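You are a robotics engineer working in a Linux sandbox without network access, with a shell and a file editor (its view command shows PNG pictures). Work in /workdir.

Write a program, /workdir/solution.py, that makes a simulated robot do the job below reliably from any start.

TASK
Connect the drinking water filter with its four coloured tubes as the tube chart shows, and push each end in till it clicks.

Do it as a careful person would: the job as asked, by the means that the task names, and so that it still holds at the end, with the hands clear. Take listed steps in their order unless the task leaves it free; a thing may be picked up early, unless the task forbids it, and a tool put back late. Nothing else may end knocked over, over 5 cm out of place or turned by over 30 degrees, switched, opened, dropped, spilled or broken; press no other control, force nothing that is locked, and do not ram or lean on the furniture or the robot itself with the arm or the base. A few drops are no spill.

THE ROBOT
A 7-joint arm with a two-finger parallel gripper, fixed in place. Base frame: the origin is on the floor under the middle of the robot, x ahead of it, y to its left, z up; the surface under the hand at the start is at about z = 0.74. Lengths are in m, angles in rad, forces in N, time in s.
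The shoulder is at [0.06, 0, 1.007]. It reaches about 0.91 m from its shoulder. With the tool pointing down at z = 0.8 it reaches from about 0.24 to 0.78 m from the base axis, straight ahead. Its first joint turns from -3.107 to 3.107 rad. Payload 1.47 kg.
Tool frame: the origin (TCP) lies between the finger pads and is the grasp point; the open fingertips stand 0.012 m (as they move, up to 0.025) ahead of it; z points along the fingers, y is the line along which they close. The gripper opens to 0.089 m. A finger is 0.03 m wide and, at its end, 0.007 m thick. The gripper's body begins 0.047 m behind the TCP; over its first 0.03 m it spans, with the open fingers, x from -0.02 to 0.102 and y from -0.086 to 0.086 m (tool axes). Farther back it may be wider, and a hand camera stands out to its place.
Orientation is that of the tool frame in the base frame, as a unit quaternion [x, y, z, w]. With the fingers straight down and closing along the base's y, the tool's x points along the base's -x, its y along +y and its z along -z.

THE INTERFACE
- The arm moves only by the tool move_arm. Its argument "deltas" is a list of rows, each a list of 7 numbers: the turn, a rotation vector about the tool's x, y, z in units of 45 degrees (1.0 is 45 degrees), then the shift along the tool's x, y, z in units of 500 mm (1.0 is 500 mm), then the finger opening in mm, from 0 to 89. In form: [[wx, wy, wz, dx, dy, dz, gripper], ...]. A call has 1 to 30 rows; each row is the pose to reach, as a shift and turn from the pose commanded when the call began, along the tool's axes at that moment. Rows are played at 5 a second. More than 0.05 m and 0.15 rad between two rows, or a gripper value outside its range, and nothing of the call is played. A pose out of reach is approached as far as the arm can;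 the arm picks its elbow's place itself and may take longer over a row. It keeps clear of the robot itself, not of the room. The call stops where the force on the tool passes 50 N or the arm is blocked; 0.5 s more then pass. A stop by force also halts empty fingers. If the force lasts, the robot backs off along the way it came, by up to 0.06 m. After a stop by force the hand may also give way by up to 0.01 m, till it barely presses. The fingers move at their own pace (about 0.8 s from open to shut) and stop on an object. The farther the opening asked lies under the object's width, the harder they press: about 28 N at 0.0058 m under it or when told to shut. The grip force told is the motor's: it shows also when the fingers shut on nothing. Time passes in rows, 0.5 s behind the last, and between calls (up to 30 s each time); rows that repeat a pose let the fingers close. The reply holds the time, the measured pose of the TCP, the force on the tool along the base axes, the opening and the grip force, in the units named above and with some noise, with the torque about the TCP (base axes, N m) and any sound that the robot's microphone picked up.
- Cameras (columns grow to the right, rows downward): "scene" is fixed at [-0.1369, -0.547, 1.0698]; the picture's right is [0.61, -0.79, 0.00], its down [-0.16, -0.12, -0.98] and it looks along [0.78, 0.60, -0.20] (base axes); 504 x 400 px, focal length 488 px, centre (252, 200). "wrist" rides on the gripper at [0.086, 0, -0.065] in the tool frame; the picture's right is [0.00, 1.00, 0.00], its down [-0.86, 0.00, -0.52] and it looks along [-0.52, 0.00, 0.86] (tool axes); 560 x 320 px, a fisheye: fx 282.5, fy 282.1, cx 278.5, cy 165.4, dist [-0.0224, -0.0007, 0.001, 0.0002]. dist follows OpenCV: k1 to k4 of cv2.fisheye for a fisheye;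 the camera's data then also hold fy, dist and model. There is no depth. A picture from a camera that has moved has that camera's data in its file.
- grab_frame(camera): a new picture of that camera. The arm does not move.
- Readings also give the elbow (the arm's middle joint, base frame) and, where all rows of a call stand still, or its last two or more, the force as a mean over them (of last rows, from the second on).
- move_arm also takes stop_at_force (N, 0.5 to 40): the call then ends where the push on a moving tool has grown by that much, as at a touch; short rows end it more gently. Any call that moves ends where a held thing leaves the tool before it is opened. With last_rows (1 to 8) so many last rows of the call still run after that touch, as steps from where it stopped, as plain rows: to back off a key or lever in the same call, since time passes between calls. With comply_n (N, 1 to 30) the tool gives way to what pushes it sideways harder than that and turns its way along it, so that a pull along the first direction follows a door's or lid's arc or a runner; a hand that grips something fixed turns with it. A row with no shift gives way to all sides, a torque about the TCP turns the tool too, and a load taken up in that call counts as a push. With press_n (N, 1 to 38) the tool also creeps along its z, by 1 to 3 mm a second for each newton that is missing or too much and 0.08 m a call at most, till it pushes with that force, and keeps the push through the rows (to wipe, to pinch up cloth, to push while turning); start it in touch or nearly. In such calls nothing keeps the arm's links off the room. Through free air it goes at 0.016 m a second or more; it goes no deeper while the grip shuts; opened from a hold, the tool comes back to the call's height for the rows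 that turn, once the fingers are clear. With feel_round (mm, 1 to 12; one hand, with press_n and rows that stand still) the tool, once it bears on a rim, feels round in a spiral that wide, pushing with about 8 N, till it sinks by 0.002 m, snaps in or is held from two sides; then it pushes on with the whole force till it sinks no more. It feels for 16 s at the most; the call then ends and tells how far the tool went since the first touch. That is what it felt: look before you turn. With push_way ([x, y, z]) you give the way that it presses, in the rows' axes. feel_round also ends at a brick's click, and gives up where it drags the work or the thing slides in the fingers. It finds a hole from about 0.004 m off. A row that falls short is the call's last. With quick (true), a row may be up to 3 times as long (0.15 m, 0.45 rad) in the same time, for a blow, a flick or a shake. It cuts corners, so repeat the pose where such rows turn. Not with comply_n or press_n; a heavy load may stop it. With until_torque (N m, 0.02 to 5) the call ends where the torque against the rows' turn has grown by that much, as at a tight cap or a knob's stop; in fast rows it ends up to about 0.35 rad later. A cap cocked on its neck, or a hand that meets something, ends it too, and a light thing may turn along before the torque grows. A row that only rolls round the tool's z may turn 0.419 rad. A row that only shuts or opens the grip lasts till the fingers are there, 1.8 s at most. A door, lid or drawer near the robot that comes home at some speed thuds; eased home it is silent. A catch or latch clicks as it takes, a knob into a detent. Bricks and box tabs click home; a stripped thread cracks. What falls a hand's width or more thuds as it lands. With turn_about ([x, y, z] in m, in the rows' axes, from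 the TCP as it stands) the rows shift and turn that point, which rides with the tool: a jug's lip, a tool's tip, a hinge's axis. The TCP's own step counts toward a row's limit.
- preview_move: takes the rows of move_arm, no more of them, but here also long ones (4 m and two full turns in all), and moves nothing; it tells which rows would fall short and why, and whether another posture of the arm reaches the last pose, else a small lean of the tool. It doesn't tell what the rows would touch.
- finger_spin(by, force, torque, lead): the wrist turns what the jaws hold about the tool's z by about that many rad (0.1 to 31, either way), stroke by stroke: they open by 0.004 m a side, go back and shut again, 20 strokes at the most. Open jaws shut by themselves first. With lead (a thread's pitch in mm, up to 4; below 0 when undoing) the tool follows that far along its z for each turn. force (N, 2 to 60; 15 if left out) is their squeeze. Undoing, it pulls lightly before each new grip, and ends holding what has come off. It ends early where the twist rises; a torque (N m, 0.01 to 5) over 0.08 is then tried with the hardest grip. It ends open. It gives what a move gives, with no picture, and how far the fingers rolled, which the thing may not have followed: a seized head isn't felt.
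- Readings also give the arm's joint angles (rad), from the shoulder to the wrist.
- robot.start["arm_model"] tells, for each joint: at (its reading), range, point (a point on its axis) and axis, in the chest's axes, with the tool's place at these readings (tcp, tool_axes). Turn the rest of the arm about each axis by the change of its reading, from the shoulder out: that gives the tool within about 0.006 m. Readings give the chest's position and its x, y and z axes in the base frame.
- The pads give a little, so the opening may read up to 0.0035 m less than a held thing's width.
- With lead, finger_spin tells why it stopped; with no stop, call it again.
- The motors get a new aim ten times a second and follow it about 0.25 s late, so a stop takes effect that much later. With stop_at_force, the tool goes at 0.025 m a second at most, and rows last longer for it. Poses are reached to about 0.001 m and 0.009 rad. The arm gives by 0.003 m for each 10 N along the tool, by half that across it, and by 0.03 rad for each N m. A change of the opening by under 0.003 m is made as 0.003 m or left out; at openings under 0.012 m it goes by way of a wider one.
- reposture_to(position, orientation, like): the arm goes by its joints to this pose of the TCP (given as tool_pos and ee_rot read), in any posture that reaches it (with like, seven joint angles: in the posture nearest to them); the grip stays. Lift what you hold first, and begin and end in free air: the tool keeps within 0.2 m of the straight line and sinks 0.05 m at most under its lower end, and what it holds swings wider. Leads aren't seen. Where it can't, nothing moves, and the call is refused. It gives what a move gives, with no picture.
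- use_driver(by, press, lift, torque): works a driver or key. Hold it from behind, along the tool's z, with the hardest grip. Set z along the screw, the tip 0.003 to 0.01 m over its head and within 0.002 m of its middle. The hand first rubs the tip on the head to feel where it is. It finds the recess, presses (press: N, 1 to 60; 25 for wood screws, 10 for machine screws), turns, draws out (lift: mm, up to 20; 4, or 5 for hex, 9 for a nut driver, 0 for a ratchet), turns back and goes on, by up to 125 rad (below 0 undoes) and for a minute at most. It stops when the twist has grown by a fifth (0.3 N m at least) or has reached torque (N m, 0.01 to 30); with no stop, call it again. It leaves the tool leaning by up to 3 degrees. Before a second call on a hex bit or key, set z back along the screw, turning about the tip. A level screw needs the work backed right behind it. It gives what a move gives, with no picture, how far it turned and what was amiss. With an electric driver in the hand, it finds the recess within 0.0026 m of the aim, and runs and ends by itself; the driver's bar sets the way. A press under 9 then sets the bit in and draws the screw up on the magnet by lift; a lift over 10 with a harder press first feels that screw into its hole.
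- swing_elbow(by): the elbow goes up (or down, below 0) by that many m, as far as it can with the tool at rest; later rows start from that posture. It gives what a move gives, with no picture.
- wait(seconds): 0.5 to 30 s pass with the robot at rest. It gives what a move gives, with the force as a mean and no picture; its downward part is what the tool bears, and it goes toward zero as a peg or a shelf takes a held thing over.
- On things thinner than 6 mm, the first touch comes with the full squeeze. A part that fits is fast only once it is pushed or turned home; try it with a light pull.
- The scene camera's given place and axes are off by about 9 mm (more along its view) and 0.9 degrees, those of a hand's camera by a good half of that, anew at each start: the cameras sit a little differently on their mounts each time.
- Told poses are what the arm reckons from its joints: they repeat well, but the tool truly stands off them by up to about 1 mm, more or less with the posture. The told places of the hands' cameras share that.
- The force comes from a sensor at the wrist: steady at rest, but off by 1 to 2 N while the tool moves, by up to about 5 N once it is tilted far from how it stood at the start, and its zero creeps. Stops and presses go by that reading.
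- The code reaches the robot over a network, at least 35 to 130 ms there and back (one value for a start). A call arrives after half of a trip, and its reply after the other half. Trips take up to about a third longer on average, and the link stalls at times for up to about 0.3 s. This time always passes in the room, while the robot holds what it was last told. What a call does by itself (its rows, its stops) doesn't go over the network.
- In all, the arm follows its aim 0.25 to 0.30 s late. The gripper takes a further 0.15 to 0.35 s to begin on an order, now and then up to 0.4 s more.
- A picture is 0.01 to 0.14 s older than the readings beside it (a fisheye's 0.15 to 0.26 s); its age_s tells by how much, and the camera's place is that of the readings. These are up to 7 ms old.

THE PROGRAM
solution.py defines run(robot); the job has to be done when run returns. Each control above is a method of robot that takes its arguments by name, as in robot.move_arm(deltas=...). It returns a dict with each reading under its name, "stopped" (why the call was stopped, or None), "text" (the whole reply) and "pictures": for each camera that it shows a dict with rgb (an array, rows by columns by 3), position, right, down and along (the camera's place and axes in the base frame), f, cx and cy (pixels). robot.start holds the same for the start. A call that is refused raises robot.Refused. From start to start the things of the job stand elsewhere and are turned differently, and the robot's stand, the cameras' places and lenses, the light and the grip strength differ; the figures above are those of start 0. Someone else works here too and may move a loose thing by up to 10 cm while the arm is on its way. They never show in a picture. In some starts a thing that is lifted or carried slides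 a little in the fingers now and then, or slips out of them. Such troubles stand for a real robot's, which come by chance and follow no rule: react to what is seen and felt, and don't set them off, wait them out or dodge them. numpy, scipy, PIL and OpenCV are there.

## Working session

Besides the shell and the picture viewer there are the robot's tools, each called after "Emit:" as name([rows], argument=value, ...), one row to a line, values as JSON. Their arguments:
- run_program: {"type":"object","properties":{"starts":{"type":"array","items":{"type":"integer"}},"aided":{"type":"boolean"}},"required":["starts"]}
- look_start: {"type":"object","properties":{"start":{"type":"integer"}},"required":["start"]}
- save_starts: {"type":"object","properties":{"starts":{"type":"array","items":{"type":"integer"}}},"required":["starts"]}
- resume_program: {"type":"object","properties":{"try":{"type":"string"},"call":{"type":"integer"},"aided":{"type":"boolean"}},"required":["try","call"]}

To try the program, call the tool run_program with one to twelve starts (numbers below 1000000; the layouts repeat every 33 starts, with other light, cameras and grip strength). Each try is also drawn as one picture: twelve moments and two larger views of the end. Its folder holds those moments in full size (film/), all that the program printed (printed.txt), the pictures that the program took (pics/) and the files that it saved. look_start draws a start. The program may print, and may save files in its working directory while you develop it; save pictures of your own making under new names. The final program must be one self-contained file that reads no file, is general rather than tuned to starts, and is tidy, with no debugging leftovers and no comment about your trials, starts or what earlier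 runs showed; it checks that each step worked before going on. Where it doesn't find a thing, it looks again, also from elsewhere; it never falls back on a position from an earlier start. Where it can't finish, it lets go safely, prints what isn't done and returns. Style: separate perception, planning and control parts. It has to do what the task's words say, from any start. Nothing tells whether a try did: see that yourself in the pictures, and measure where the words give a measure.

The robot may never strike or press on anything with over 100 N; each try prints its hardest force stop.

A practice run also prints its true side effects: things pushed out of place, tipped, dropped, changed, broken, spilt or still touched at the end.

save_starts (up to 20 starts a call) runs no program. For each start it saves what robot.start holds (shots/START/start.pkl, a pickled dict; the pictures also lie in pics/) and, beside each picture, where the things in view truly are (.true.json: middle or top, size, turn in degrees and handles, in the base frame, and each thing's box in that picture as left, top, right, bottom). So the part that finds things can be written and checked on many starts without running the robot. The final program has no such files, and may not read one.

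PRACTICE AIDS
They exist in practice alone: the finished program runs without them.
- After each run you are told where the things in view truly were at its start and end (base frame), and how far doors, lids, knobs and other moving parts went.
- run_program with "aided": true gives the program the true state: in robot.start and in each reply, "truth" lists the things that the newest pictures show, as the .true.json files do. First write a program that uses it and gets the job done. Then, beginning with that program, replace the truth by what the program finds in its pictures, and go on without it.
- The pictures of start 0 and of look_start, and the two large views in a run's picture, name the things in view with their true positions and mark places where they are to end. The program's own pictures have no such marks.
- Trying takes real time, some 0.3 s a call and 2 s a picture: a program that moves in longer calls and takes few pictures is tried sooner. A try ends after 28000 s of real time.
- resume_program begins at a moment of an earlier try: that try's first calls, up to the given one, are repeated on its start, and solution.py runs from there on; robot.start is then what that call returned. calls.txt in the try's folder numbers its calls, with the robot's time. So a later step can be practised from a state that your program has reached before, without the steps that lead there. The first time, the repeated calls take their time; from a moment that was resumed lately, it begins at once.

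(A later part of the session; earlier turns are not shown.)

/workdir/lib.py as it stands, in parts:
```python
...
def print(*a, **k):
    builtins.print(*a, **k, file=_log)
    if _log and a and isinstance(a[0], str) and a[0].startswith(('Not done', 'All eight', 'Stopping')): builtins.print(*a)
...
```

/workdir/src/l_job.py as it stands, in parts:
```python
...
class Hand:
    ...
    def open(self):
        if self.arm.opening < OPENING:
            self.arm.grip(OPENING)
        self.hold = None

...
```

Emit:
run_program(starts=[9,12,13,16,20,10], aided=true)

```text
start 9: the program ran to its end; ended at 290 s after 117 calls; force stops 0; side effects: none; picture: runs/018_start9/film.png
truly, at the start (base frame, m): red tube middle [0.681, -0.345, 0.744]; red tube end middle [0.583, -0.367, 0.747], turned -65.0 degrees; red tube end middle [0.602, -0.407, 0.747], turned -65.0 degrees; yellow tube middle [0.471, 0.095, 0.786]; yellow tube end middle [0.375, 0.168, 0.748], turned -111.0 degrees; yellow tube end middle [0.361, 0.127, 0.748], turned -114.0 degrees; green tube middle [0.548, -0.307, 0.744]; green tube end middle [0.426, -0.266, 0.747], turned -99.0 degrees; green tube end middle [0.419, -0.309, 0.747], turned -99.0 degrees; blue tube middle [0.685, 0.402, 0.744]; blue tube end middle [0.591, 0.436, 0.747], turned -97.0 degrees; blue tube end middle [0.585, 0.392, 0.747], turned -97.0 degrees; drinking water filter middle [0.561, -0.002, 0.778], turned -85.0 degrees
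truly, at the end (base frame, m): red tube middle [0.681, -0.345, 0.744]; red tube end middle [0.583, -0.367, 0.747], turned -65.0 degrees; red tube end middle [0.602, -0.407, 0.747], turned -65.0 degrees; yellow tube middle [0.469, 0.063, 0.795]; yellow tube end middle [0.392, 0.138, 0.749], turned -105.0 degrees; yellow tube end middle [0.37, 0.122, 0.748], turned -118.0 degrees; green tube middle [0.555, -0.307, 0.744]; green tube end middle [0.426, -0.266, 0.747], turned -95.0 degrees; green tube end middle [0.433, -0.365, 0.747], turned -76.0 degrees; blue tube middle [0.685, 0.402, 0.744]; blue tube end middle [0.591, 0.436, 0.747], turned -97.0 degrees; blue tube end middle [0.585, 0.392, 0.747], turned -97.0 degrees; drinking water filter middle [0.561, -0.002, 0.778], turned -85.0 degrees; tube chart middle [0.861, -0.019, 0.873], turned -88.0 degrees
LAND yellow CARBON IN 165 1 0.05 ['r 88 a-105 dz -42 t19', 'r 88 a-105 dz -42 t19']
LAND yellow CARBON IN 165 1 0.1 ['r123 a-108 dz -56 t19', 'r123 a-108 dz -56 t19']
LAND yellow CARBON IN 165 1 0.15 ['r121 a-108 dz -56 t18', 'r121 a-108 dz -56 t18']
LAND green POLISH IN 90 -1 0.05 ['r 93 a 121 dz -55 t 8', 'r 77 a 119 dz -56 t13']
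LAND green POLISH IN 90 -1 0.1 ['r106 a 119 dz -55 t 3', 'r 81 a 117 dz -56 t12']
LAND green POLISH IN 90 -1 0.15 ['r103 a 116 dz -55 t 4', 'r 82 a 115 dz -56 t12']

start 12: the program ran to its end; ended at 284 s after 112 calls; force stops 0; side effects: none; picture: runs/018_start12/film.png
truly, at the start (base frame, m): red tube middle [0.641, -0.484, 0.744]; red tube end middle [0.56, -0.425, 0.747], turned -113.0 degrees; red tube end middle [0.542, -0.465, 0.747], turned -113.0 degrees; yellow tube middle [0.558, 0.094, 0.779]; yellow tube end middle [0.443, 0.134, 0.747], turned -96.0 degrees; yellow tube end middle [0.438, 0.091, 0.747], turned -96.0 degrees; green tube middle [0.531, -0.267, 0.744]; green tube end middle [0.414, -0.206, 0.747], turned -85.0 degrees; green tube end middle [0.418, -0.25, 0.747], turned -85.0 degrees; blue tube middle [0.624, 0.26, 0.744]; blue tube end middle [0.525, 0.243, 0.747], turned -67.0 degrees; blue tube end middle [0.542, 0.202, 0.747], turned -67.0 degrees; drinking water filter middle [0.674, -0.049, 0.778], turned -90.0 degrees
truly, at the end (base frame, m): red tube middle [0.641, -0.484, 0.744]; red tube end middle [0.56, -0.425, 0.747], turned -113.0 degrees; red tube end middle [0.542, -0.465, 0.747], turned -113.0 degrees; yellow tube middle [0.564, 0.09, 0.775]; yellow tube end middle [0.455, 0.148, 0.749], turned -107.0 degrees; yellow tube end middle [0.438, 0.094, 0.748], turned -105.0 degrees; green tube middle [0.534, -0.264, 0.751]; green tube end middle [0.415, -0.208, 0.748], turned -82.0 degrees; green tube end middle [0.418, -0.265, 0.747], turned -76.0 degrees; blue tube middle [0.624, 0.26, 0.744]; blue tube end middle [0.525, 0.243, 0.747], turned -67.0 degrees; blue tube end middle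 [0.542, 0.202, 0.747], turned -67.0 degrees; drinking water filter middle [0.674, -0.049, 0.778], turned -90.0 degrees; tube chart middle [0.904, -0.071, 0.873], turned -90.0 degrees
LAND yellow CARBON IN 158 1 0.05 ['r 90 a -97 dz -42 t17', 'r 90 a -97 dz -42 t18']
LAND yellow CARBON IN 158 1 0.1 ['r106 a -94 dz -56 t15', 'r106 a -93 dz -56 t15']
LAND yellow CARBON IN 158 1 0.15 ['r107 a -95 dz -56 t15', 'r107 a -95 dz -56 t15']
LAND green POLISH IN 90 -1 0.05 ['r119 a 112 dz -56 t23', 'r119 a 112 dz -56 t23']
LAND green POLISH IN 90 -1 0.1 ['r156 a 111 dz -58 t36', 'r141 a 111 dz -57 t31']
LAND green POLISH IN 90 -1 0.15 ['r164 a 114 dz -59 t39', 'r139 a 114 dz -57 t31']

start 13: the program ran to its end; ended at 285 s after 113 calls; force stops 0; side effects: none; picture: runs/018_start13/film.png
truly, at the start (base frame, m): red tube middle [0.49, -0.354, 0.744]; red tube end middle [0.401, -0.309, 0.747], turned -104.0 degrees; red tube end middle [0.39, -0.351, 0.747], turned -104.0 degrees; yellow tube middle [0.504, 0.271, 0.744]; yellow tube end middle [0.377, 0.245, 0.747], turned -69.0 degrees; yellow tube end middle [0.393, 0.204, 0.747], turned -69.0 degrees; green tube middle [0.524, -0.213, 0.755]; green tube end middle [0.401, -0.176, 0.747], turned -95.0 degrees; green tube end middle [0.398, -0.22, 0.747], turned -95.0 degrees; blue tube middle [0.592, 0.37, 0.744]; blue tube end middle [0.492, 0.374, 0.747], turned -79.0 degrees; blue tube end middle [0.5, 0.331, 0.747], turned -80.0 degrees
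truly, at the end (base frame, m): red tube middle [0.49, -0.354, 0.744]; red tube end middle [0.401, -0.309, 0.747], turned -104.0 degrees; red tube end middle [0.39, -0.351, 0.747], turned -104.0 degrees; yellow tube middle [0.503, 0.279, 0.744]; yellow tube end middle [0.377, 0.244, 0.747], turned -62.0 degrees; yellow tube end middle [0.404, 0.192, 0.747], turned -58.0 degrees; green tube middle [0.528, -0.219, 0.753]; green tube end middle [0.417, -0.154, 0.747], turned -106.0 degrees; green tube end middle [0.398, -0.216, 0.747], turned -99.0 degrees; blue tube middle [0.592, 0.37, 0.744]; blue tube end middle [0.492, 0.374, 0.747], turned -79.0 degrees; blue tube end middle [0.5, 0.331, 0.747], turned -80.0 degrees; drinking water filter middle [0.57, 0.003, 0.778], turned -94.0 degrees; tube chart middle [0.829, 0.037, 0.873], turned -90.0 degrees
LAND yellow CARBON IN -53 -1 0.05 ['r 99 a 120 dz -54 t 4', 'r 99 a 120 dz -54 t 4']
LAND yellow CARBON IN -53 -1 0.1 ['r110 a 121 dz -54 t 3', 'r100 a 120 dz -54 t 5']
LAND yellow CARBON IN -53 -1 0.15 ['r108 a 117 dz -54 t 5', 'r102 a 117 dz -54 t 6']
LAND green POLISH IN -75 1 0.05 ['r 79 a-118 dz -55 t13', 'r 65 a-116 dz -55 t18']
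LAND green POLISH IN -75 1 0.1 ['r 81 a-116 dz -55 t12', 'r 66 a-115 dz -55 t17']
LAND green POLISH IN -75 1 0.15 ['r 82 a-115 dz -55 t12', 'r 67 a-114 dz -55 t17']

start 16: the program ran to its end; ended at 178 s after 75 calls; force stops 0; side effects: none; picture: runs/018_start16/film.png
truly, at the start (base frame, m): red tube middle [0.472, -0.364, 0.744]; red tube end middle [0.372, -0.35, 0.747], turned -86.0 degrees; red tube end middle [0.376, -0.394, 0.747], turned -86.0 degrees; yellow tube middle [0.479, 0.173, 0.744]; yellow tube end middle [0.372, 0.15, 0.747], turned -95.0 degrees; yellow tube end middle [0.368, 0.106, 0.747], turned -95.0 degrees; green tube middle [0.468, -0.238, 0.751]; green tube end middle [0.4, -0.175, 0.747], turned -64.0 degrees; green tube end middle [0.419, -0.214, 0.747], turned -63.0 degrees; blue tube middle [0.514, 0.276, 0.744]; blue tube end middle [0.421, 0.314, 0.747], turned -99.0 degrees; blue tube end middle [0.414, 0.27, 0.747], turned -99.0 degrees; drinking water filter middle [0.593, -0.052, 0.778], turned -90.0 degrees
truly, at the end (base frame, m): red tube middle [0.472, -0.364, 0.744]; red tube end middle [0.372, -0.35, 0.747], turned -86.0 degrees; red tube end middle [0.376, -0.394, 0.747], turned -86.0 degrees; yellow tube middle [0.483, 0.167, 0.75]; yellow tube end middle [0.375, 0.143, 0.747], turned -96.0 degrees; yellow tube end middle [0.369, 0.107, 0.748], turned -98.0 degrees; green tube middle [0.468, -0.238, 0.751]; green tube end middle [0.4, -0.175, 0.747], turned -64.0 degrees; green tube end middle [0.419, -0.214, 0.747], turned -63.0 degrees; blue tube middle [0.514, 0.276, 0.744]; blue tube end middle [0.421, 0.314, 0.747], turned -99.0 degrees; blue tube end middle [0.414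, 0.27, 0.747], turned -99.0 degrees; drinking water filter middle [0.593, -0.052, 0.778], turned -90.0 degrees; tube chart middle [0.836, 0.041, 0.873], turned -88.0 degrees
LAND yellow CARBON IN 158 1 0.05 ['r116 a-112 dz -43 t27', 'r116 a-112 dz -43 t27']
LAND yellow CARBON IN 158 1 0.1 ['r157 a-115 dz -59 t39', 'r152 a-115 dz -58 t37']
LAND yellow CARBON IN 158 1 0.15 ['r173 a-109 dz -60 t44', 'r158 a-109 dz -59 t39']
something is in the fingers' way

start 20: the program ran to its end; ended at 284 s after 112 calls; force stops 0; side effects: none; picture: runs/018_start20/film.png
truly, at the start (base frame, m): red tube middle [0.511, -0.292, 0.744]; red tube end middle [0.412, -0.272, 0.747], turned -88.0 degrees; red tube end middle [0.413, -0.316, 0.747], turned -89.0 degrees; yellow tube middle [0.566, 0.318, 0.744]; yellow tube end middle [0.436, 0.319, 0.747], turned -80.0 degrees; yellow tube end middle [0.443, 0.276, 0.747], turned -82.0 degrees; green tube middle [0.465, -0.206, 0.753]; green tube end middle [0.381, -0.149, 0.747], turned -61.0 degrees; green tube end middle [0.402, -0.188, 0.747], turned -60.0 degrees; blue tube middle [0.659, 0.373, 0.747]; blue tube end middle [0.564, 0.347, 0.753], turned -61.0 degrees; blue tube end middle [0.574, 0.32, 0.748], turned -69.0 degrees; drinking water filter middle [0.586, 0.001, 0.778], turned -89.0 degrees; tube chart middle [0.84, -0.008, 0.873], turned -83.0 degrees
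truly, at the end (base frame, m): red tube middle [0.512, -0.302, 0.744]; red tube end middle [0.414, -0.276, 0.747], turned -93.0 degrees; red tube end middle [0.413, -0.316, 0.747], turned -94.0 degrees; yellow tube middle [0.574, 0.314, 0.751]; yellow tube end middle [0.451, 0.368, 0.749], turned -99.0 degrees; yellow tube end middle [0.444, 0.276, 0.749], turned -89.0 degrees; green tube middle [0.473, -0.193, 0.759]; green tube end middle [0.386, -0.151, 0.752], turned -51.0 degrees; green tube end middle [0.404, -0.177, 0.748], turned -55.0 degrees; blue tube middle [0.633, 0.359, 0.758]; blue tube end middle [0.538, 0.347, 0.747], turned -76.0 degrees; blue tube end middle [0.538, 0.37, 0.749], turned -116.0 degrees; drinking water filter middle [0.586, 0.001, 0.778], turned -89.0 degrees; tube chart middle [0.84, -0.008, 0.873], turned -83.0 degrees
LAND yellow CARBON IN 158 1 0.05 ['r127 a-130 dz -55 t 4', 'r127 a-130 dz -55 t 4']
LAND yellow CARBON IN 158 1 0.1 ['r138 a-125 dz -56 t12', 'r138 a-125 dz -56 t12']
LAND yellow CARBON IN 158 1 0.15 ['r142 a-111 dz -57 t28', 'r124 a-106 dz -57 t26']
LAND green POLISH IN 90 -1 0.05 ['r 91 a 105 dz -63 t56', 'r 91 a 104 dz -63 t56']
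LAND green POLISH IN 90 -1 0.1 ['r108 a 107 dz -65 t65', 'r 87 a 107 dz -62 t54']
LAND green POLISH IN 90 -1 0.15 ['r106 a 108 dz -65 t64', 'r 88 a 107 dz -62 t54']

start 10: the program ran to its end; ended at 339 s after 134 calls; force stops 0; side effects: none; picture: runs/018_start10/film.png
truly, at the start (base frame, m): red tube middle [0.741, -0.277, 0.747]; red tube end middle [0.66, -0.331, 0.748], turned -44.0 degrees; red tube end middle [0.671, -0.347, 0.748], turned -56.0 degrees; yellow tube middle [0.614, 0.421, 0.744]; yellow tube end middle [0.485, 0.405, 0.747], turned -73.0 degrees; yellow tube end middle [0.498, 0.363, 0.747], turned -73.0 degrees; green tube middle [0.667, -0.24, 0.744]; green tube end middle [0.554, -0.175, 0.747], turned -111.0 degrees; green tube end middle [0.541, -0.217, 0.747], turned -110.0 degrees; blue tube middle [0.613, 0.536, 0.744]; blue tube end middle [0.513, 0.533, 0.747], turned -76.0 degrees; blue tube end middle [0.524, 0.491, 0.747], turned -76.0 degrees; drinking water filter middle [0.629, 0.112, 0.778], turned -90.0 degrees
truly, at the end (base frame, m): red tube middle [0.738, -0.276, 0.744]; red tube end middle [0.657, -0.331, 0.747], turned -44.0 degrees; red tube end middle [0.675, -0.351, 0.747], turned -52.0 degrees; yellow tube middle [0.38, 0.172, 0.744]; yellow tube end middle [0.456, 0.066, 0.747], turned 47.0 degrees; yellow tube end middle [0.499, 0.113, 0.747], turned 52.0 degrees; green tube middle [0.662, -0.245, 0.748]; green tube end middle [0.552, -0.174, 0.748], turned -111.0 degrees; green tube end middle [0.53, -0.234, 0.747], turned -104.0 degrees; blue tube middle [0.613, 0.536, 0.744]; blue tube end middle [0.513, 0.533, 0.747], turned -76.0 degrees; blue tube end middle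 [0.524, 0.491, 0.747], turned -76.0 degrees; drinking water filter middle [0.629, 0.112, 0.778], turned -90.0 degrees; tube chart middle [0.891, 0.021, 0.873], turned -94.0 degrees
LAND yellow CARBON IN 172 1 0.05 ['r 92 a-128 dz -41 t 8', 'r 85 a-128 dz -41 t 9']
LAND yellow CARBON IN 172 1 0.1 ['r117 a-120 dz -55 t 3', 'r117 a-120 dz -55 t 3']
LAND yellow CARBON IN 172 1 0.15 ['r113 a-117 dz -55 t 1', 'r113 a-117 dz -55 t 0']
LAND green POLISH IN 105 -1 0.05 ['r 91 a 136 dz -55 t 8', 'r 81 a 132 dz -55 t11']
LAND green POLISH IN 105 -1 0.1 ['r145 a 133 dz -56 t23', 'r145 a 133 dz -56 t23']
LAND green POLISH IN 105 -1 0.15 ['r223 a 129 dz -56 t39', 'r223 a 129 dz -56 t39']
```

```bash
cd /workdir && python3 - <<'E'
import glob,re,numpy as np
for f in sorted(glob.glob('runs/01[5-8]*/log.txt')):
    L=open(f).read().split('\n')
    for i,l in enumerate(L):
        if l.startswith(' lay'):
            v=np.array(re.findall(r'-?[\d.]+',l),float); j=max(j for j in range(i) if L[j].startswith(' move'))
            kind='piece' if L[j].startswith(' move [None') or 'END take' not in ''.join(L[j:i]) else 'end'+re.search(r'\), (\d+),',L[j])[1]
            o=[]
            for k in L[i+1:]:
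                if k.startswith((' plan',' move','The')): break
                m=re.match(r' END found\d (\w+) m\S+ \[(.*?)\] az\+90 (-?\d+)',k)
                if m: p=np.array(m[2].split(),float); o.append('%s dx%4.0f dy%4.0f az%4.0f'%(m[1][0],(p[0]-v[3])*1000,(p[1]-v[4])*1000*np.sign(v[4]-v[1]),((float(m[3])-90-90*np.sign(v[4]-v[1])+180)%360-180)*np.sign(v[4]-v[1])))
            print(f.split('/')[1].ljust(11),kind.ljust(6),'%.2f %+.0f'%(v[3],np.sign(v[4]-v[1])),' | '.join(o[-2:]))
E
```

```text
015_start1  end105 0.36 +1 
015_start1  end65  0.36 +1 
015_start1  end105 0.36 -1 
015_start10 end85  0.36 -1 
015_start10 piece  0.36 +1 
015_start10 piece  0.36 -1 
015_start10 end105 0.36 -1 
015_start10 end45  0.36 -1 
015_start12 end85  0.36 +1 
015_start12 end105 0.36 -1 
016_start10 end85  0.36 -1 
017_start0  end85  0.33 -1 y dx 141 dy-271 az-103
017_start0  piece  0.33 -1 
017_start0  end105 0.33 +1 r dx  83 dy -21 az -23 | r dx   0 dy   1 az  -5
017_start0  end85  0.33 -1 b dx  -0 dy   1 az   2 | b dx -75 dy -14 az  16
017_start10 end85  0.36 -1 y dx   9 dy  -3 az -14 | y dx 142 dy-109 az -53
017_start10 end105 0.36 -1 y dx 154 dy-225 az -96
017_start10 piece  0.36 +1 r dx  33 dy -78 az 174 | r dx  -1 dy -74 az 179
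017_start10 end65  0.36 -1 r dx -71 dy -11 az  14 | r dx  -1 dy   0 az   2
017_start10 end105 0.36 -1 b dx  -0 dy  -0 az   2 | b dx -84 dy -19 az  20
017_start12 end85  0.36 +1 r dx -76 dy -16 az  17 | r dx  -1 dy  -0 az   3
017_start13 end85  0.36 -1 b dx   2 dy   0 az  -4 | b dx  75 dy -16 az -18
017_start2  end85  0.33 -1 y dx -17 dy  -5 az  16
017_start2  end85  0.33 +1 r dx  76 dy -17 az -19 | r dx   1 dy  -0 az  -4
017_start20 piece  0.36 -1 b dx   9 dy -69 az-171 | b dx -14 dy -68 az 164
017_start20 piece  0.36 -1 b dx  -1 dy-119 az 174 | b dx -50 dy-103 az 138
017_start22 end105 0.30 -1 
017_start26 end85  0.36 -1 y dx 146 dy-101 az -52 | y dx   8 dy  -1 az -12
017_start26 end65  0.36 +1 r dx -68 dy -10 az  12 | r dx  -0 dy   0 az   1
017_start26 end105 0.36 -1 b dx  -0 dy   2 az   2 | b dx -78 dy -14 az  18
017_start5  end65  0.36 +1 g dx -11 dy  -1 az   6 | g dx-185 dy-130 az  61
017_start5  end85  0.36 -1 b dx  -1 dy  -0 az   3 | b dx -76 dy -15 az  17
017_start7  end65  0.36 +1 r dx -69 dy -10 az  12 | r dx  -1 dy  -0 az   1
017_start7  end105 0.36 -1 b dx   2 dy  -0 az  -6 | b dx  87 dy -25 az -26
017_start9  end85  0.36 +1 r dx -84 dy -19 az  20 | r dx  -3 dy  -1 az   3
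017_start9  end65  0.33 +1 r dx  69 dy -11 az -13 | r dx   1 dy  -0 az  -2
017_start9  end105 0.33 -1 b dx  -2 dy  -1 az   3 | b dx -83 dy -22 az  20
018_start10 end85  0.36 -1 y dx   8 dy  -3 az -13 | y dx 142 dy-110 az -54
```

```bash
cd /workdir && ls && ls src dev && wc -l src/*.py && cat src/a_head.py src/b_view.py src/c_filter.py
```

```text
build.sh
clicks.py
dev
ed.py
hang.py
ins.py
kin.py
lf.py
lg.py
lib.py
mklib.sh
mock.py
mom.py
mont.py
ov.py
pics
pk.py
pn.py
pp.py
pu.py
reg.py
rod.py
runs
shots
solution.py
src
src_v2
src_v3
start0
summ.py
t1.py
t10.py
t11.py
t12.py
t13.py
t14.py
t15.py
t16.py
t17.py
t18.py
t19.py
t2.py
t20.py
t3.py
t4.py
t5.py
t6.py
t7.py
t8.py
t9.py
viz
dev:
arm2.py
base.py
cam.py
common.py
dbg.py
e1.py
e2.py
e3.py
e4.py
e5.py
e6.py
e7.py
e8.py

src:
a_head.py
b_view.py
c_filter.py
d_colour.py
e_ends.py
g_geom.py
h_room.py
i_plan.py
k_arm.py
l_job.py
   94 src/a_head.py
   88 src/b_view.py
  131 src/c_filter.py
   24 src/d_colour.py
  234 src/e_ends.py
  138 src/g_geom.py
  135 src/h_room.py
  286 src/i_plan.py
  104 src/k_arm.py
  434 src/l_job.py
 1668 total
import itertools
from collections import namedtuple

import cv2
import numpy as np
from scipy.optimize import least_squares
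from scipy.spatial import cKDTree
from scipy.spatial.distance import cdist
from scipy.spatial.transform import Rotation

UP = np.array([0.0, 0.0, 1.0])
TABLE_Z = 0.74

# The tube chart. When one end is held stem down, the other hangs `aside` of it and `drop` lower;
# `sway` tells how far the bend between them may lean over.
Tube = namedtuple("Tube", "colour ports length aside drop sway")
TUBES = (Tube("yellow", ("SEDIMENT OUT", "CARBON IN"), 0.38, 0.068, 0.137, 0.25),
         Tube("green", ("CARBON OUT", "POLISH IN"), 0.38, 0.068, 0.137, 0.25),
         Tube("red", ("SUPPLY", "SEDIMENT IN"), 0.28, 0.034, 0.021, 0.1),
         Tube("blue", ("POLISH OUT", "TAP"), 0.28, 0.034, 0.021, 0.1))

PORTS = {
    "SUPPLY": (-0.072, 0.185), "POLISH IN": (-0.072, 0.125), "CARBON IN": (0.0, 0.125),
    "SEDIMENT IN": (0.072, 0.125), "POLISH OUT": (-0.072, -0.125), "CARBON OUT": (0.0, -0.125),
    "SEDIMENT OUT": (0.072, -0.125), "TAP": (0.072, -0.185),
}
PORT_HEIGHT, BOARD_HEIGHT = 0.0763, 0.012
SLEEVE_LENGTH, SLEEVE_RADIUS, STEM_LENGTH = 0.025, 0.008, 0.016
# Front, back (along the axis, from the sleeve's front), radius, and whether it is coloured.
END_PARTS = ((STEM_LENGTH, 0.0, 0.0033, 0), (0.0, -SLEEVE_LENGTH, SLEEVE_RADIUS, 1),
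             (-SLEEVE_LENGTH, -0.0285, 0.0055, 0), (-0.0285, -0.0325, 0.0043, 0), (-0.0325, -0.1, 0.0032, 1))
LYING_HEIGHT, TUBE_RADIUS, ARCH_SWAY = 0.0074, 0.0035, 0.3
MIN_MATCH = 0.66
OPENING, APPROACH = 0.031, 0.04
PADS, FINGERS = 18, 28
CARRY_Z, STATION_Z, SWING_HEIGHT, HOVER_PITCH = 1.05, 1.09, 0.07, -0.38
# Views for calibrating the hand camera: place along the filter, distance, azimuth and tilt in degrees.
SURVEY = ((0.14, 0.2, 140, 35), (0.14, 0.17, 60, 5), (0.0, 0.21, 0, 5), (-0.14, 0.17, -60, 5), (-0.14, 0.2, -140, 35))
SCAN = ((0.52, 0.38), (0.35, 0.25), (0.55, 0.12), (0.32, 0.0), (0.55, -0.12), (0.35, -0.25), (0.52, -0.38))
STRETCH = (0.16, 0.632)
SLEEVE_WIDTHS, TUBE_WIDTHS = (0.0125, 0.0195), (0.002, 0.009)
HOME_HEIGHT = 0.0028
ROUNDS, ATTEMPTS = 3, 3
MAX_TWIST = np.radians(165)
SHOULDER = np.array([0.06, 0.0, 1.007])
CAMERA_AT = np.array([0.086, 0.0, -0.065])
CAMERA_PITCH = np.radians(31.2)


def unit(v):
    v = np.asarray(v, float)
    return v / (np.linalg.norm(v, axis=-1, keepdims=True) + 1e-12)


def wrap(angle):
    return (angle + np.pi) % (2 * np.pi) - np.pi


def heading(azimuth):
    return np.array([np.cos(azimuth), np.sin(azimuth), 0.0])


def azimuth_of(vector):
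    return np.arctan2(vector[1], vector[0])


def turn(vector):
    return Rotation.from_rotvec(vector).as_matrix()


def hand_frame(azimuth, pitch=0.0, roll=0.0):
    """Tool axes with the camera towards `azimuth`; a positive pitch raises the camera."""
    (ca, cp, cr), (sa, sp, sr) = np.cos([azimuth, pitch, roll]), np.sin([azimuth, pitch, roll])
    return np.array([[ca, -sa, 0], [sa, ca, 0], [0, 0, 1]]) @ [[cp, sp * sr, sp * cr], [0, -cr, sr], [sp, -cp * sr, -cp * cr]]


def hand_angles(frame):
    azimuth, pitch, roll = Rotation.from_matrix(frame).as_euler("ZYX")
    return np.array([azimuth, -pitch, wrap(roll - np.pi)])



def hand_balls(opening):
    """The hand as balls (x, y, z, radius) in the tool frame; the pads come first, then the links."""
    pads = [(x, side * (opening / 2 + 0.0035), z, 0.0035)
            for side in (-1, 1) for x in (-0.0115, 0.0, 0.0115) for z in (0.0215, 0.012, 0.002)]
    links = [(x, side * (opening / 2 + y), z, radius) for side in (-1, 1) for x, y, z, radius in (
        (-0.008, 0.007, -0.009, 0.008), (0.008, 0.007, -0.009, 0.008), (0.0, 0.011, -0.025, 0.016),
        (0.0, 0.02, -0.042, 0.016), (0.0, 0.036, -0.058, 0.017))]
    body = [(0.0, y, z, radius) for y in (-0.018, 0.018) for z, radius in ((-0.08, 0.032), (-0.115, 0.039))]
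    wrist = [(0.0, 0.0, z, 0.05) for z in (-0.16, -0.205, -0.25)]
    camera = [(0.095, 0.0, -0.08, 0.024), (0.072, 0.0, -0.1, 0.013), (0.052, 0.0, -0.117, 0.013)]
    return np.array(pads + links + body + wrist + camera)

class View:
    """One picture with its camera's pose, corrected for the error of the camera's mount."""

    def __init__(self, picture, mount=np.zeros(6), cast=np.ones(3)):
        self.rgb, self.cast = picture["rgb"], cast
        self.clear = np.ones(self.rgb.shape[:2], np.uint8)
        self.shares, self.thicknesses = {}, {}
        left, _, right = np.linalg.svd(np.column_stack([picture[k] for k in ("right", "down", "along")]))
        self.told_axes, self.told_place = left @ right, np.array(picture["position"], float)
        self.focal = np.array([picture["f"], picture.get("fy", picture["f"])])
        self.centre = np.array([picture["cx"], picture["cy"]])
        self.dist = picture.get("dist")
        self.remount(mount)

    def remount(self, mount):
        self.place = self.told_place + self.told_axes @ mount[:3]
        self.axes = self.told_axes @ turn(mount[3:])

    def _stretch(self, angle):
        a2, k = angle * angle, self.dist
        return 1 + a2 * (k[0] + a2 * (k[1] + a2 * (k[2] + a2 * k[3])))

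    def project(self, points):
        q = (np.asarray(points) - self.place) @ self.axes
        if self.dist is None:
            return q[..., :2] / np.maximum(q[..., 2:], 1e-3) * self.focal + self.centre
        radius = np.hypot(q[..., 0], q[..., 1]) + 1e-12
        angle = np.arctan2(radius, q[..., 2])
        return q[..., :2] * (angle * self._stretch(angle) / radius)[..., None] * self.focal + self.centre

    def pixels(self, points):
        return np.rint(self.project(points)).astype(int)

    def ray(self, pixels):
        m = (np.asarray(pixels, float) - self.centre) / self.focal
        if self.dist is None:
            return unit(np.concatenate([m, np.ones_like(m[..., :1])], -1)) @ self.axes.T
        radius = np.linalg.norm(m, axis=-1) + 1e-12
        angle = radius
        for _ in range(6):
            angle = radius / self._stretch(angle)
        local = np.concatenate([m * (np.sin(angle) / radius)[..., None], np.cos(angle)[..., None]], -1)
        return local @ self.axes.T

    def on_level(self, pixels, z):
        ray = self.ray(pixels)
        return self.place + ray * ((z - self.place[2]) / np.minimum(ray[..., 2], -1e-3))[..., None]

    def sample(self, points, image=None):
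        """The picture's values where a 2-d array of points is seen."""
        uv = self.project(points).astype(np.float32)
        return cv2.remap(self.rgb if image is None else image, uv[..., 0], uv[..., 1], cv2.INTER_LINEAR)

    def plan(self, xs, ys, z, image=None):
        """The picture as a map of the level z."""
        x, y = np.meshgrid(xs, ys, indexing="ij")
        return self.sample(np.stack([x, y, np.full_like(x, z)], -1), image)

    def hide(self, centres, radii):
        """Mark what balls in front of the camera cover."""
        for uv, centre, radius in zip(self.project(centres), centres, radii):
            size = 1.2 * self.focal[0] * radius / np.linalg.norm(centre - self.place)
            cv2.circle(self.clear, (int(uv[0]), int(uv[1])), int(size) + 2, 0, -1)

    def shows(self, pixels):
        inside = np.all((pixels >= 0) & (pixels < self.clear.shape[::-1]), axis=1)
        inside[inside] = self.clear[pixels[inside, 1], pixels[inside, 0]] > 0
        return inside

    def values(self, image, points):
        """An image's values where points are seen; nan where they are hidden."""
        uv = self.pixels(points)
        shown = self.shows(uv)
        uv[~shown] = 0
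        return np.where(shown, image[uv[:, 1], uv[:, 0]], np.nan)

    def share(self, colour):
        if colour not in self.shares:
            self.shares[colour] = colour_share(cv2.GaussianBlur(self.rgb.astype(np.float32), (0, 0), 0.7) / self.cast, colour)
        return self.shares[colour]

    def thickness(self, colour):
        """Each pixel's distance from the edge of a colour."""
        if colour not in self.thicknesses:
            mask = cv2.medianBlur((self.share(colour) > 0.5).astype(np.uint8), 3)
            self.thicknesses[colour] = cv2.distanceTransform(mask, cv2.DIST_L2, cv2.DIST_MASK_PRECISE)
        return self.thicknesses[colour]

class Filter:
    """Where the filter stands: middle of the port tops, and turn about the vertical."""

    def __init__(self, pose):
        self.pose = np.array(pose, float)
        self.axes = turn(UP * self.pose[3])
        self.table_z = self.pose[2] - PORT_HEIGHT

    def port(self, name):
        return self.pose[:3] + self.axes[:, :2] @ PORTS[name]

    def to_local(self, points):
        """Points in the filter's axes, with z counted from the table."""
        return (points - [self.pose[0], self.pose[1], self.table_z]) @ self.axes

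    def to_base(self, points):
        return np.asarray(points) @ self.axes.T + [self.pose[0], self.pose[1], self.table_z]


def ring_response(grey, step):
    """How well each place of a map matches a port's bullseye; its glinting middle is left out."""
    half = int(0.0098 / step)
    radius = np.hypot(*np.mgrid[-half:half + 1, -half:half + 1]) * step
    pattern = np.where((radius < 0.0038) | ((radius > 0.0058) & (radius < 0.0082)), 0.3, 1.0)
    pattern = cv2.GaussianBlur(pattern.astype(np.float32), (0, 0), 0.0005 / step)
    mask = ((radius > 0.004) & (radius < 0.0094)).astype(np.float32)
    pattern = (pattern - pattern[mask > 0].mean()) * mask
    mean = cv2.filter2D(grey, -1, mask / mask.sum())
    spread = cv2.filter2D(grey * grey, -1, mask / mask.sum()) - mean * mean
    return cv2.filter2D(grey, -1, pattern) / np.sqrt((np.maximum(spread, 0) + 9) * mask.sum() * (pattern ** 2).sum())


def find_ring(view, near, reach):
    """Pixel of the bullseye within `reach` of a point, or None."""
    if unit(view.place - near)[2] < 0.5:
        return None
    step, rim = 0.0004, 25
    grid = np.arange(-int(reach / step) - rim, int(reach / step) + rim + 1) * step
    grey = view.plan(near[0] + grid, near[1] + grid, near[2]).astype(np.float32).mean(-1)
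    score = ring_response(grey, step)
    inner = score[rim:-rim, rim:-rim]
    i, j = np.array(np.unravel_index(inner.argmax(), inner.shape)) + rim
    if score[i, j] < 0.68 or score[i, j] < score[i - 1:i + 2, j - 1:j + 2].max():
        return None
    shift = [0.5 * (a - c) / (a - 2 * b + c - 1e-9) for a, b, c in (score[i - 1:i + 2, j], score[i, j - 1:j + 2])]
    return view.project(near + [grid[i] + shift[0] * step, grid[j] + shift[1] * step, 0.0])


def cartridge_pattern(yaw, step):
    """Brightness and tealness of the three cartridges seen from above, each with a mean of zero."""
    half = int(0.15 / step)
    grid = np.moveaxis(np.mgrid[-half:half + 1, -half:half + 1], 0, -1) * step @ turn(UP * yaw)[:2, :2]
    across, along = grid[..., 0], np.abs(grid[..., 1])
    inside = (np.abs(across) < 0.095) & (along < 0.112)
    bright, teal = np.full(across.shape, 0.3), np.zeros(across.shape)
    for row, label_bright, label_teal in ((-0.072, 0.55, 1.0), (0.0, 0.35, 0.0), (0.072, 0.45, -0.4)):
        body = (np.abs(across - row) < 0.025) & (along < 0.103)
        bright[body & ((along < 0.074) | (along > 0.088))] = 0.9
        label = body & (along < 0.066) & (across - row < 0.015)
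        bright[label], teal[label] = label_bright, label_teal
    layers = [(cv2.GaussianBlur(p, (0, 0), 1.0) - p[inside].mean()) * inside for p in (bright, teal)]
    return [(p / np.linalg.norm(p)).astype(np.float32) for p in layers], (inside / inside.sum()).astype(np.float32)


def search_filter(view, table_z=TABLE_Z):
    """The filter's rough place from the pattern of its cartridges, or None."""
    step = 0.003
    xs, ys = np.arange(0.15, 1.0, step), np.arange(-0.55, 0.6, step)
    picture = view.plan(xs, ys, table_z + 0.062, cv2.GaussianBlur(view.rgb, (0, 0), 1.2)).astype(np.float32)
    layers = (picture.mean(-1) / 255, (picture[..., 1] - picture[..., 0]) / (picture[..., :2].sum(-1) + 30))
    best_score, best_pose = 0.0, None
    for yaw in np.radians(np.arange(-60, 61, 3)):
        patterns, window = cartridge_pattern(yaw, step)
        score = 1.0
        for layer, pattern in zip(layers, patterns):
            spread = cv2.filter2D(layer * layer, -1, window) - cv2.filter2D(layer, -1, window) ** 2
            scale = np.sqrt((np.maximum(spread, 0) + 0.03 ** 2) * np.count_nonzero(window))
            score = score * np.maximum(cv2.filter2D(layer, -1, pattern) / scale, 0)
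        i, j = np.unravel_index(score.argmax(), score.shape)
        if score[i, j] > best_score:
            best_score, best_pose = score[i, j], [xs[i], ys[j], table_z + PORT_HEIGHT, yaw]
    print("search", round(float(best_score), 2), np.round(best_pose, 3))  #DBG
    return Filter(best_pose) if best_score > 0.2 else None


def sight_rings(views, unit_pose, reach):
    """(view, port, pixel) for each bullseye seen near where the filter's pose puts it."""
    sightings = [(view, name, find_ring(view, unit_pose.port(name), reach)) for view in views for name in PORTS]
    return [s for s in sightings if s[2] is not None]


def calibrate(views, rough):
    """Fit the hand camera's mount and the filter's pose to the bullseyes in several views."""
    x = np.concatenate([np.zeros(6), rough.pose])
    prior = np.array([0.005] * 3 + [0.009] * 3)
    for reach in (0.02, 0.006, 0.003):
        sightings = sight_rings(views, Filter(x[6:]), reach)
        if len(sightings) < 12:
            return None

        def misfit(x):
            for view in views:
                view.remount(x[:6])
            pose = Filter(x[6:])
            pixels = [view.project(pose.port(name)) - pixel for view, name, pixel in sightings]
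            return np.concatenate(pixels + [0.3 * x[:6] / prior, [0.3 * (pose.table_z - TABLE_Z) / 0.002]])

        x = least_squares(misfit, x, loss="cauchy", f_scale=1.0 if reach < 0.01 else 3.0, x_scale=0.001).x
        errors = np.linalg.norm(misfit(x)[:-7].reshape(-1, 2), axis=1)
    print("cal", len(errors), np.round(np.sqrt(np.mean(errors**2)), 2), np.round(errors.max(), 2), np.round(x[:6] * 1000, 1), np.round(x[6:], 4))  #DBG
    return (x[:6], Filter(x[6:])) if np.sum(errors < 1.0) >= 12 else None



def refit_filter(views, guess, reaches):
    """The filter's pose from the bullseyes seen near a guess, with how many of them agree."""
    pose, agreeing = guess, 0
    for reach in reaches:
        sightings = sight_rings(views, pose, reach)
        if not sightings:
            return guess, 0
        seen = np.array([view.on_level(pixel, guess.pose[2]) for view, _, pixel in sightings])

        def misfit(x):
            trial = Filter(guess.pose + [x[0], x[1], 0.0, x[2] / 0.15])
            return np.append((seen - [trial.port(name) for _, name, _ in sightings])[:, :2], x * [0.01, 0.01, 0.1])

        x = least_squares(misfit, np.zeros(3), loss="cauchy", f_scale=reach / 4, x_scale=0.001).x
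        pose = Filter(guess.pose + [x[0], x[1], 0.0, x[2] / 0.15])
        agreeing = int(np.sum(np.linalg.norm(misfit(x)[:-3].reshape(-1, 2), axis=1) < 0.002))
    return pose, agreeing
```

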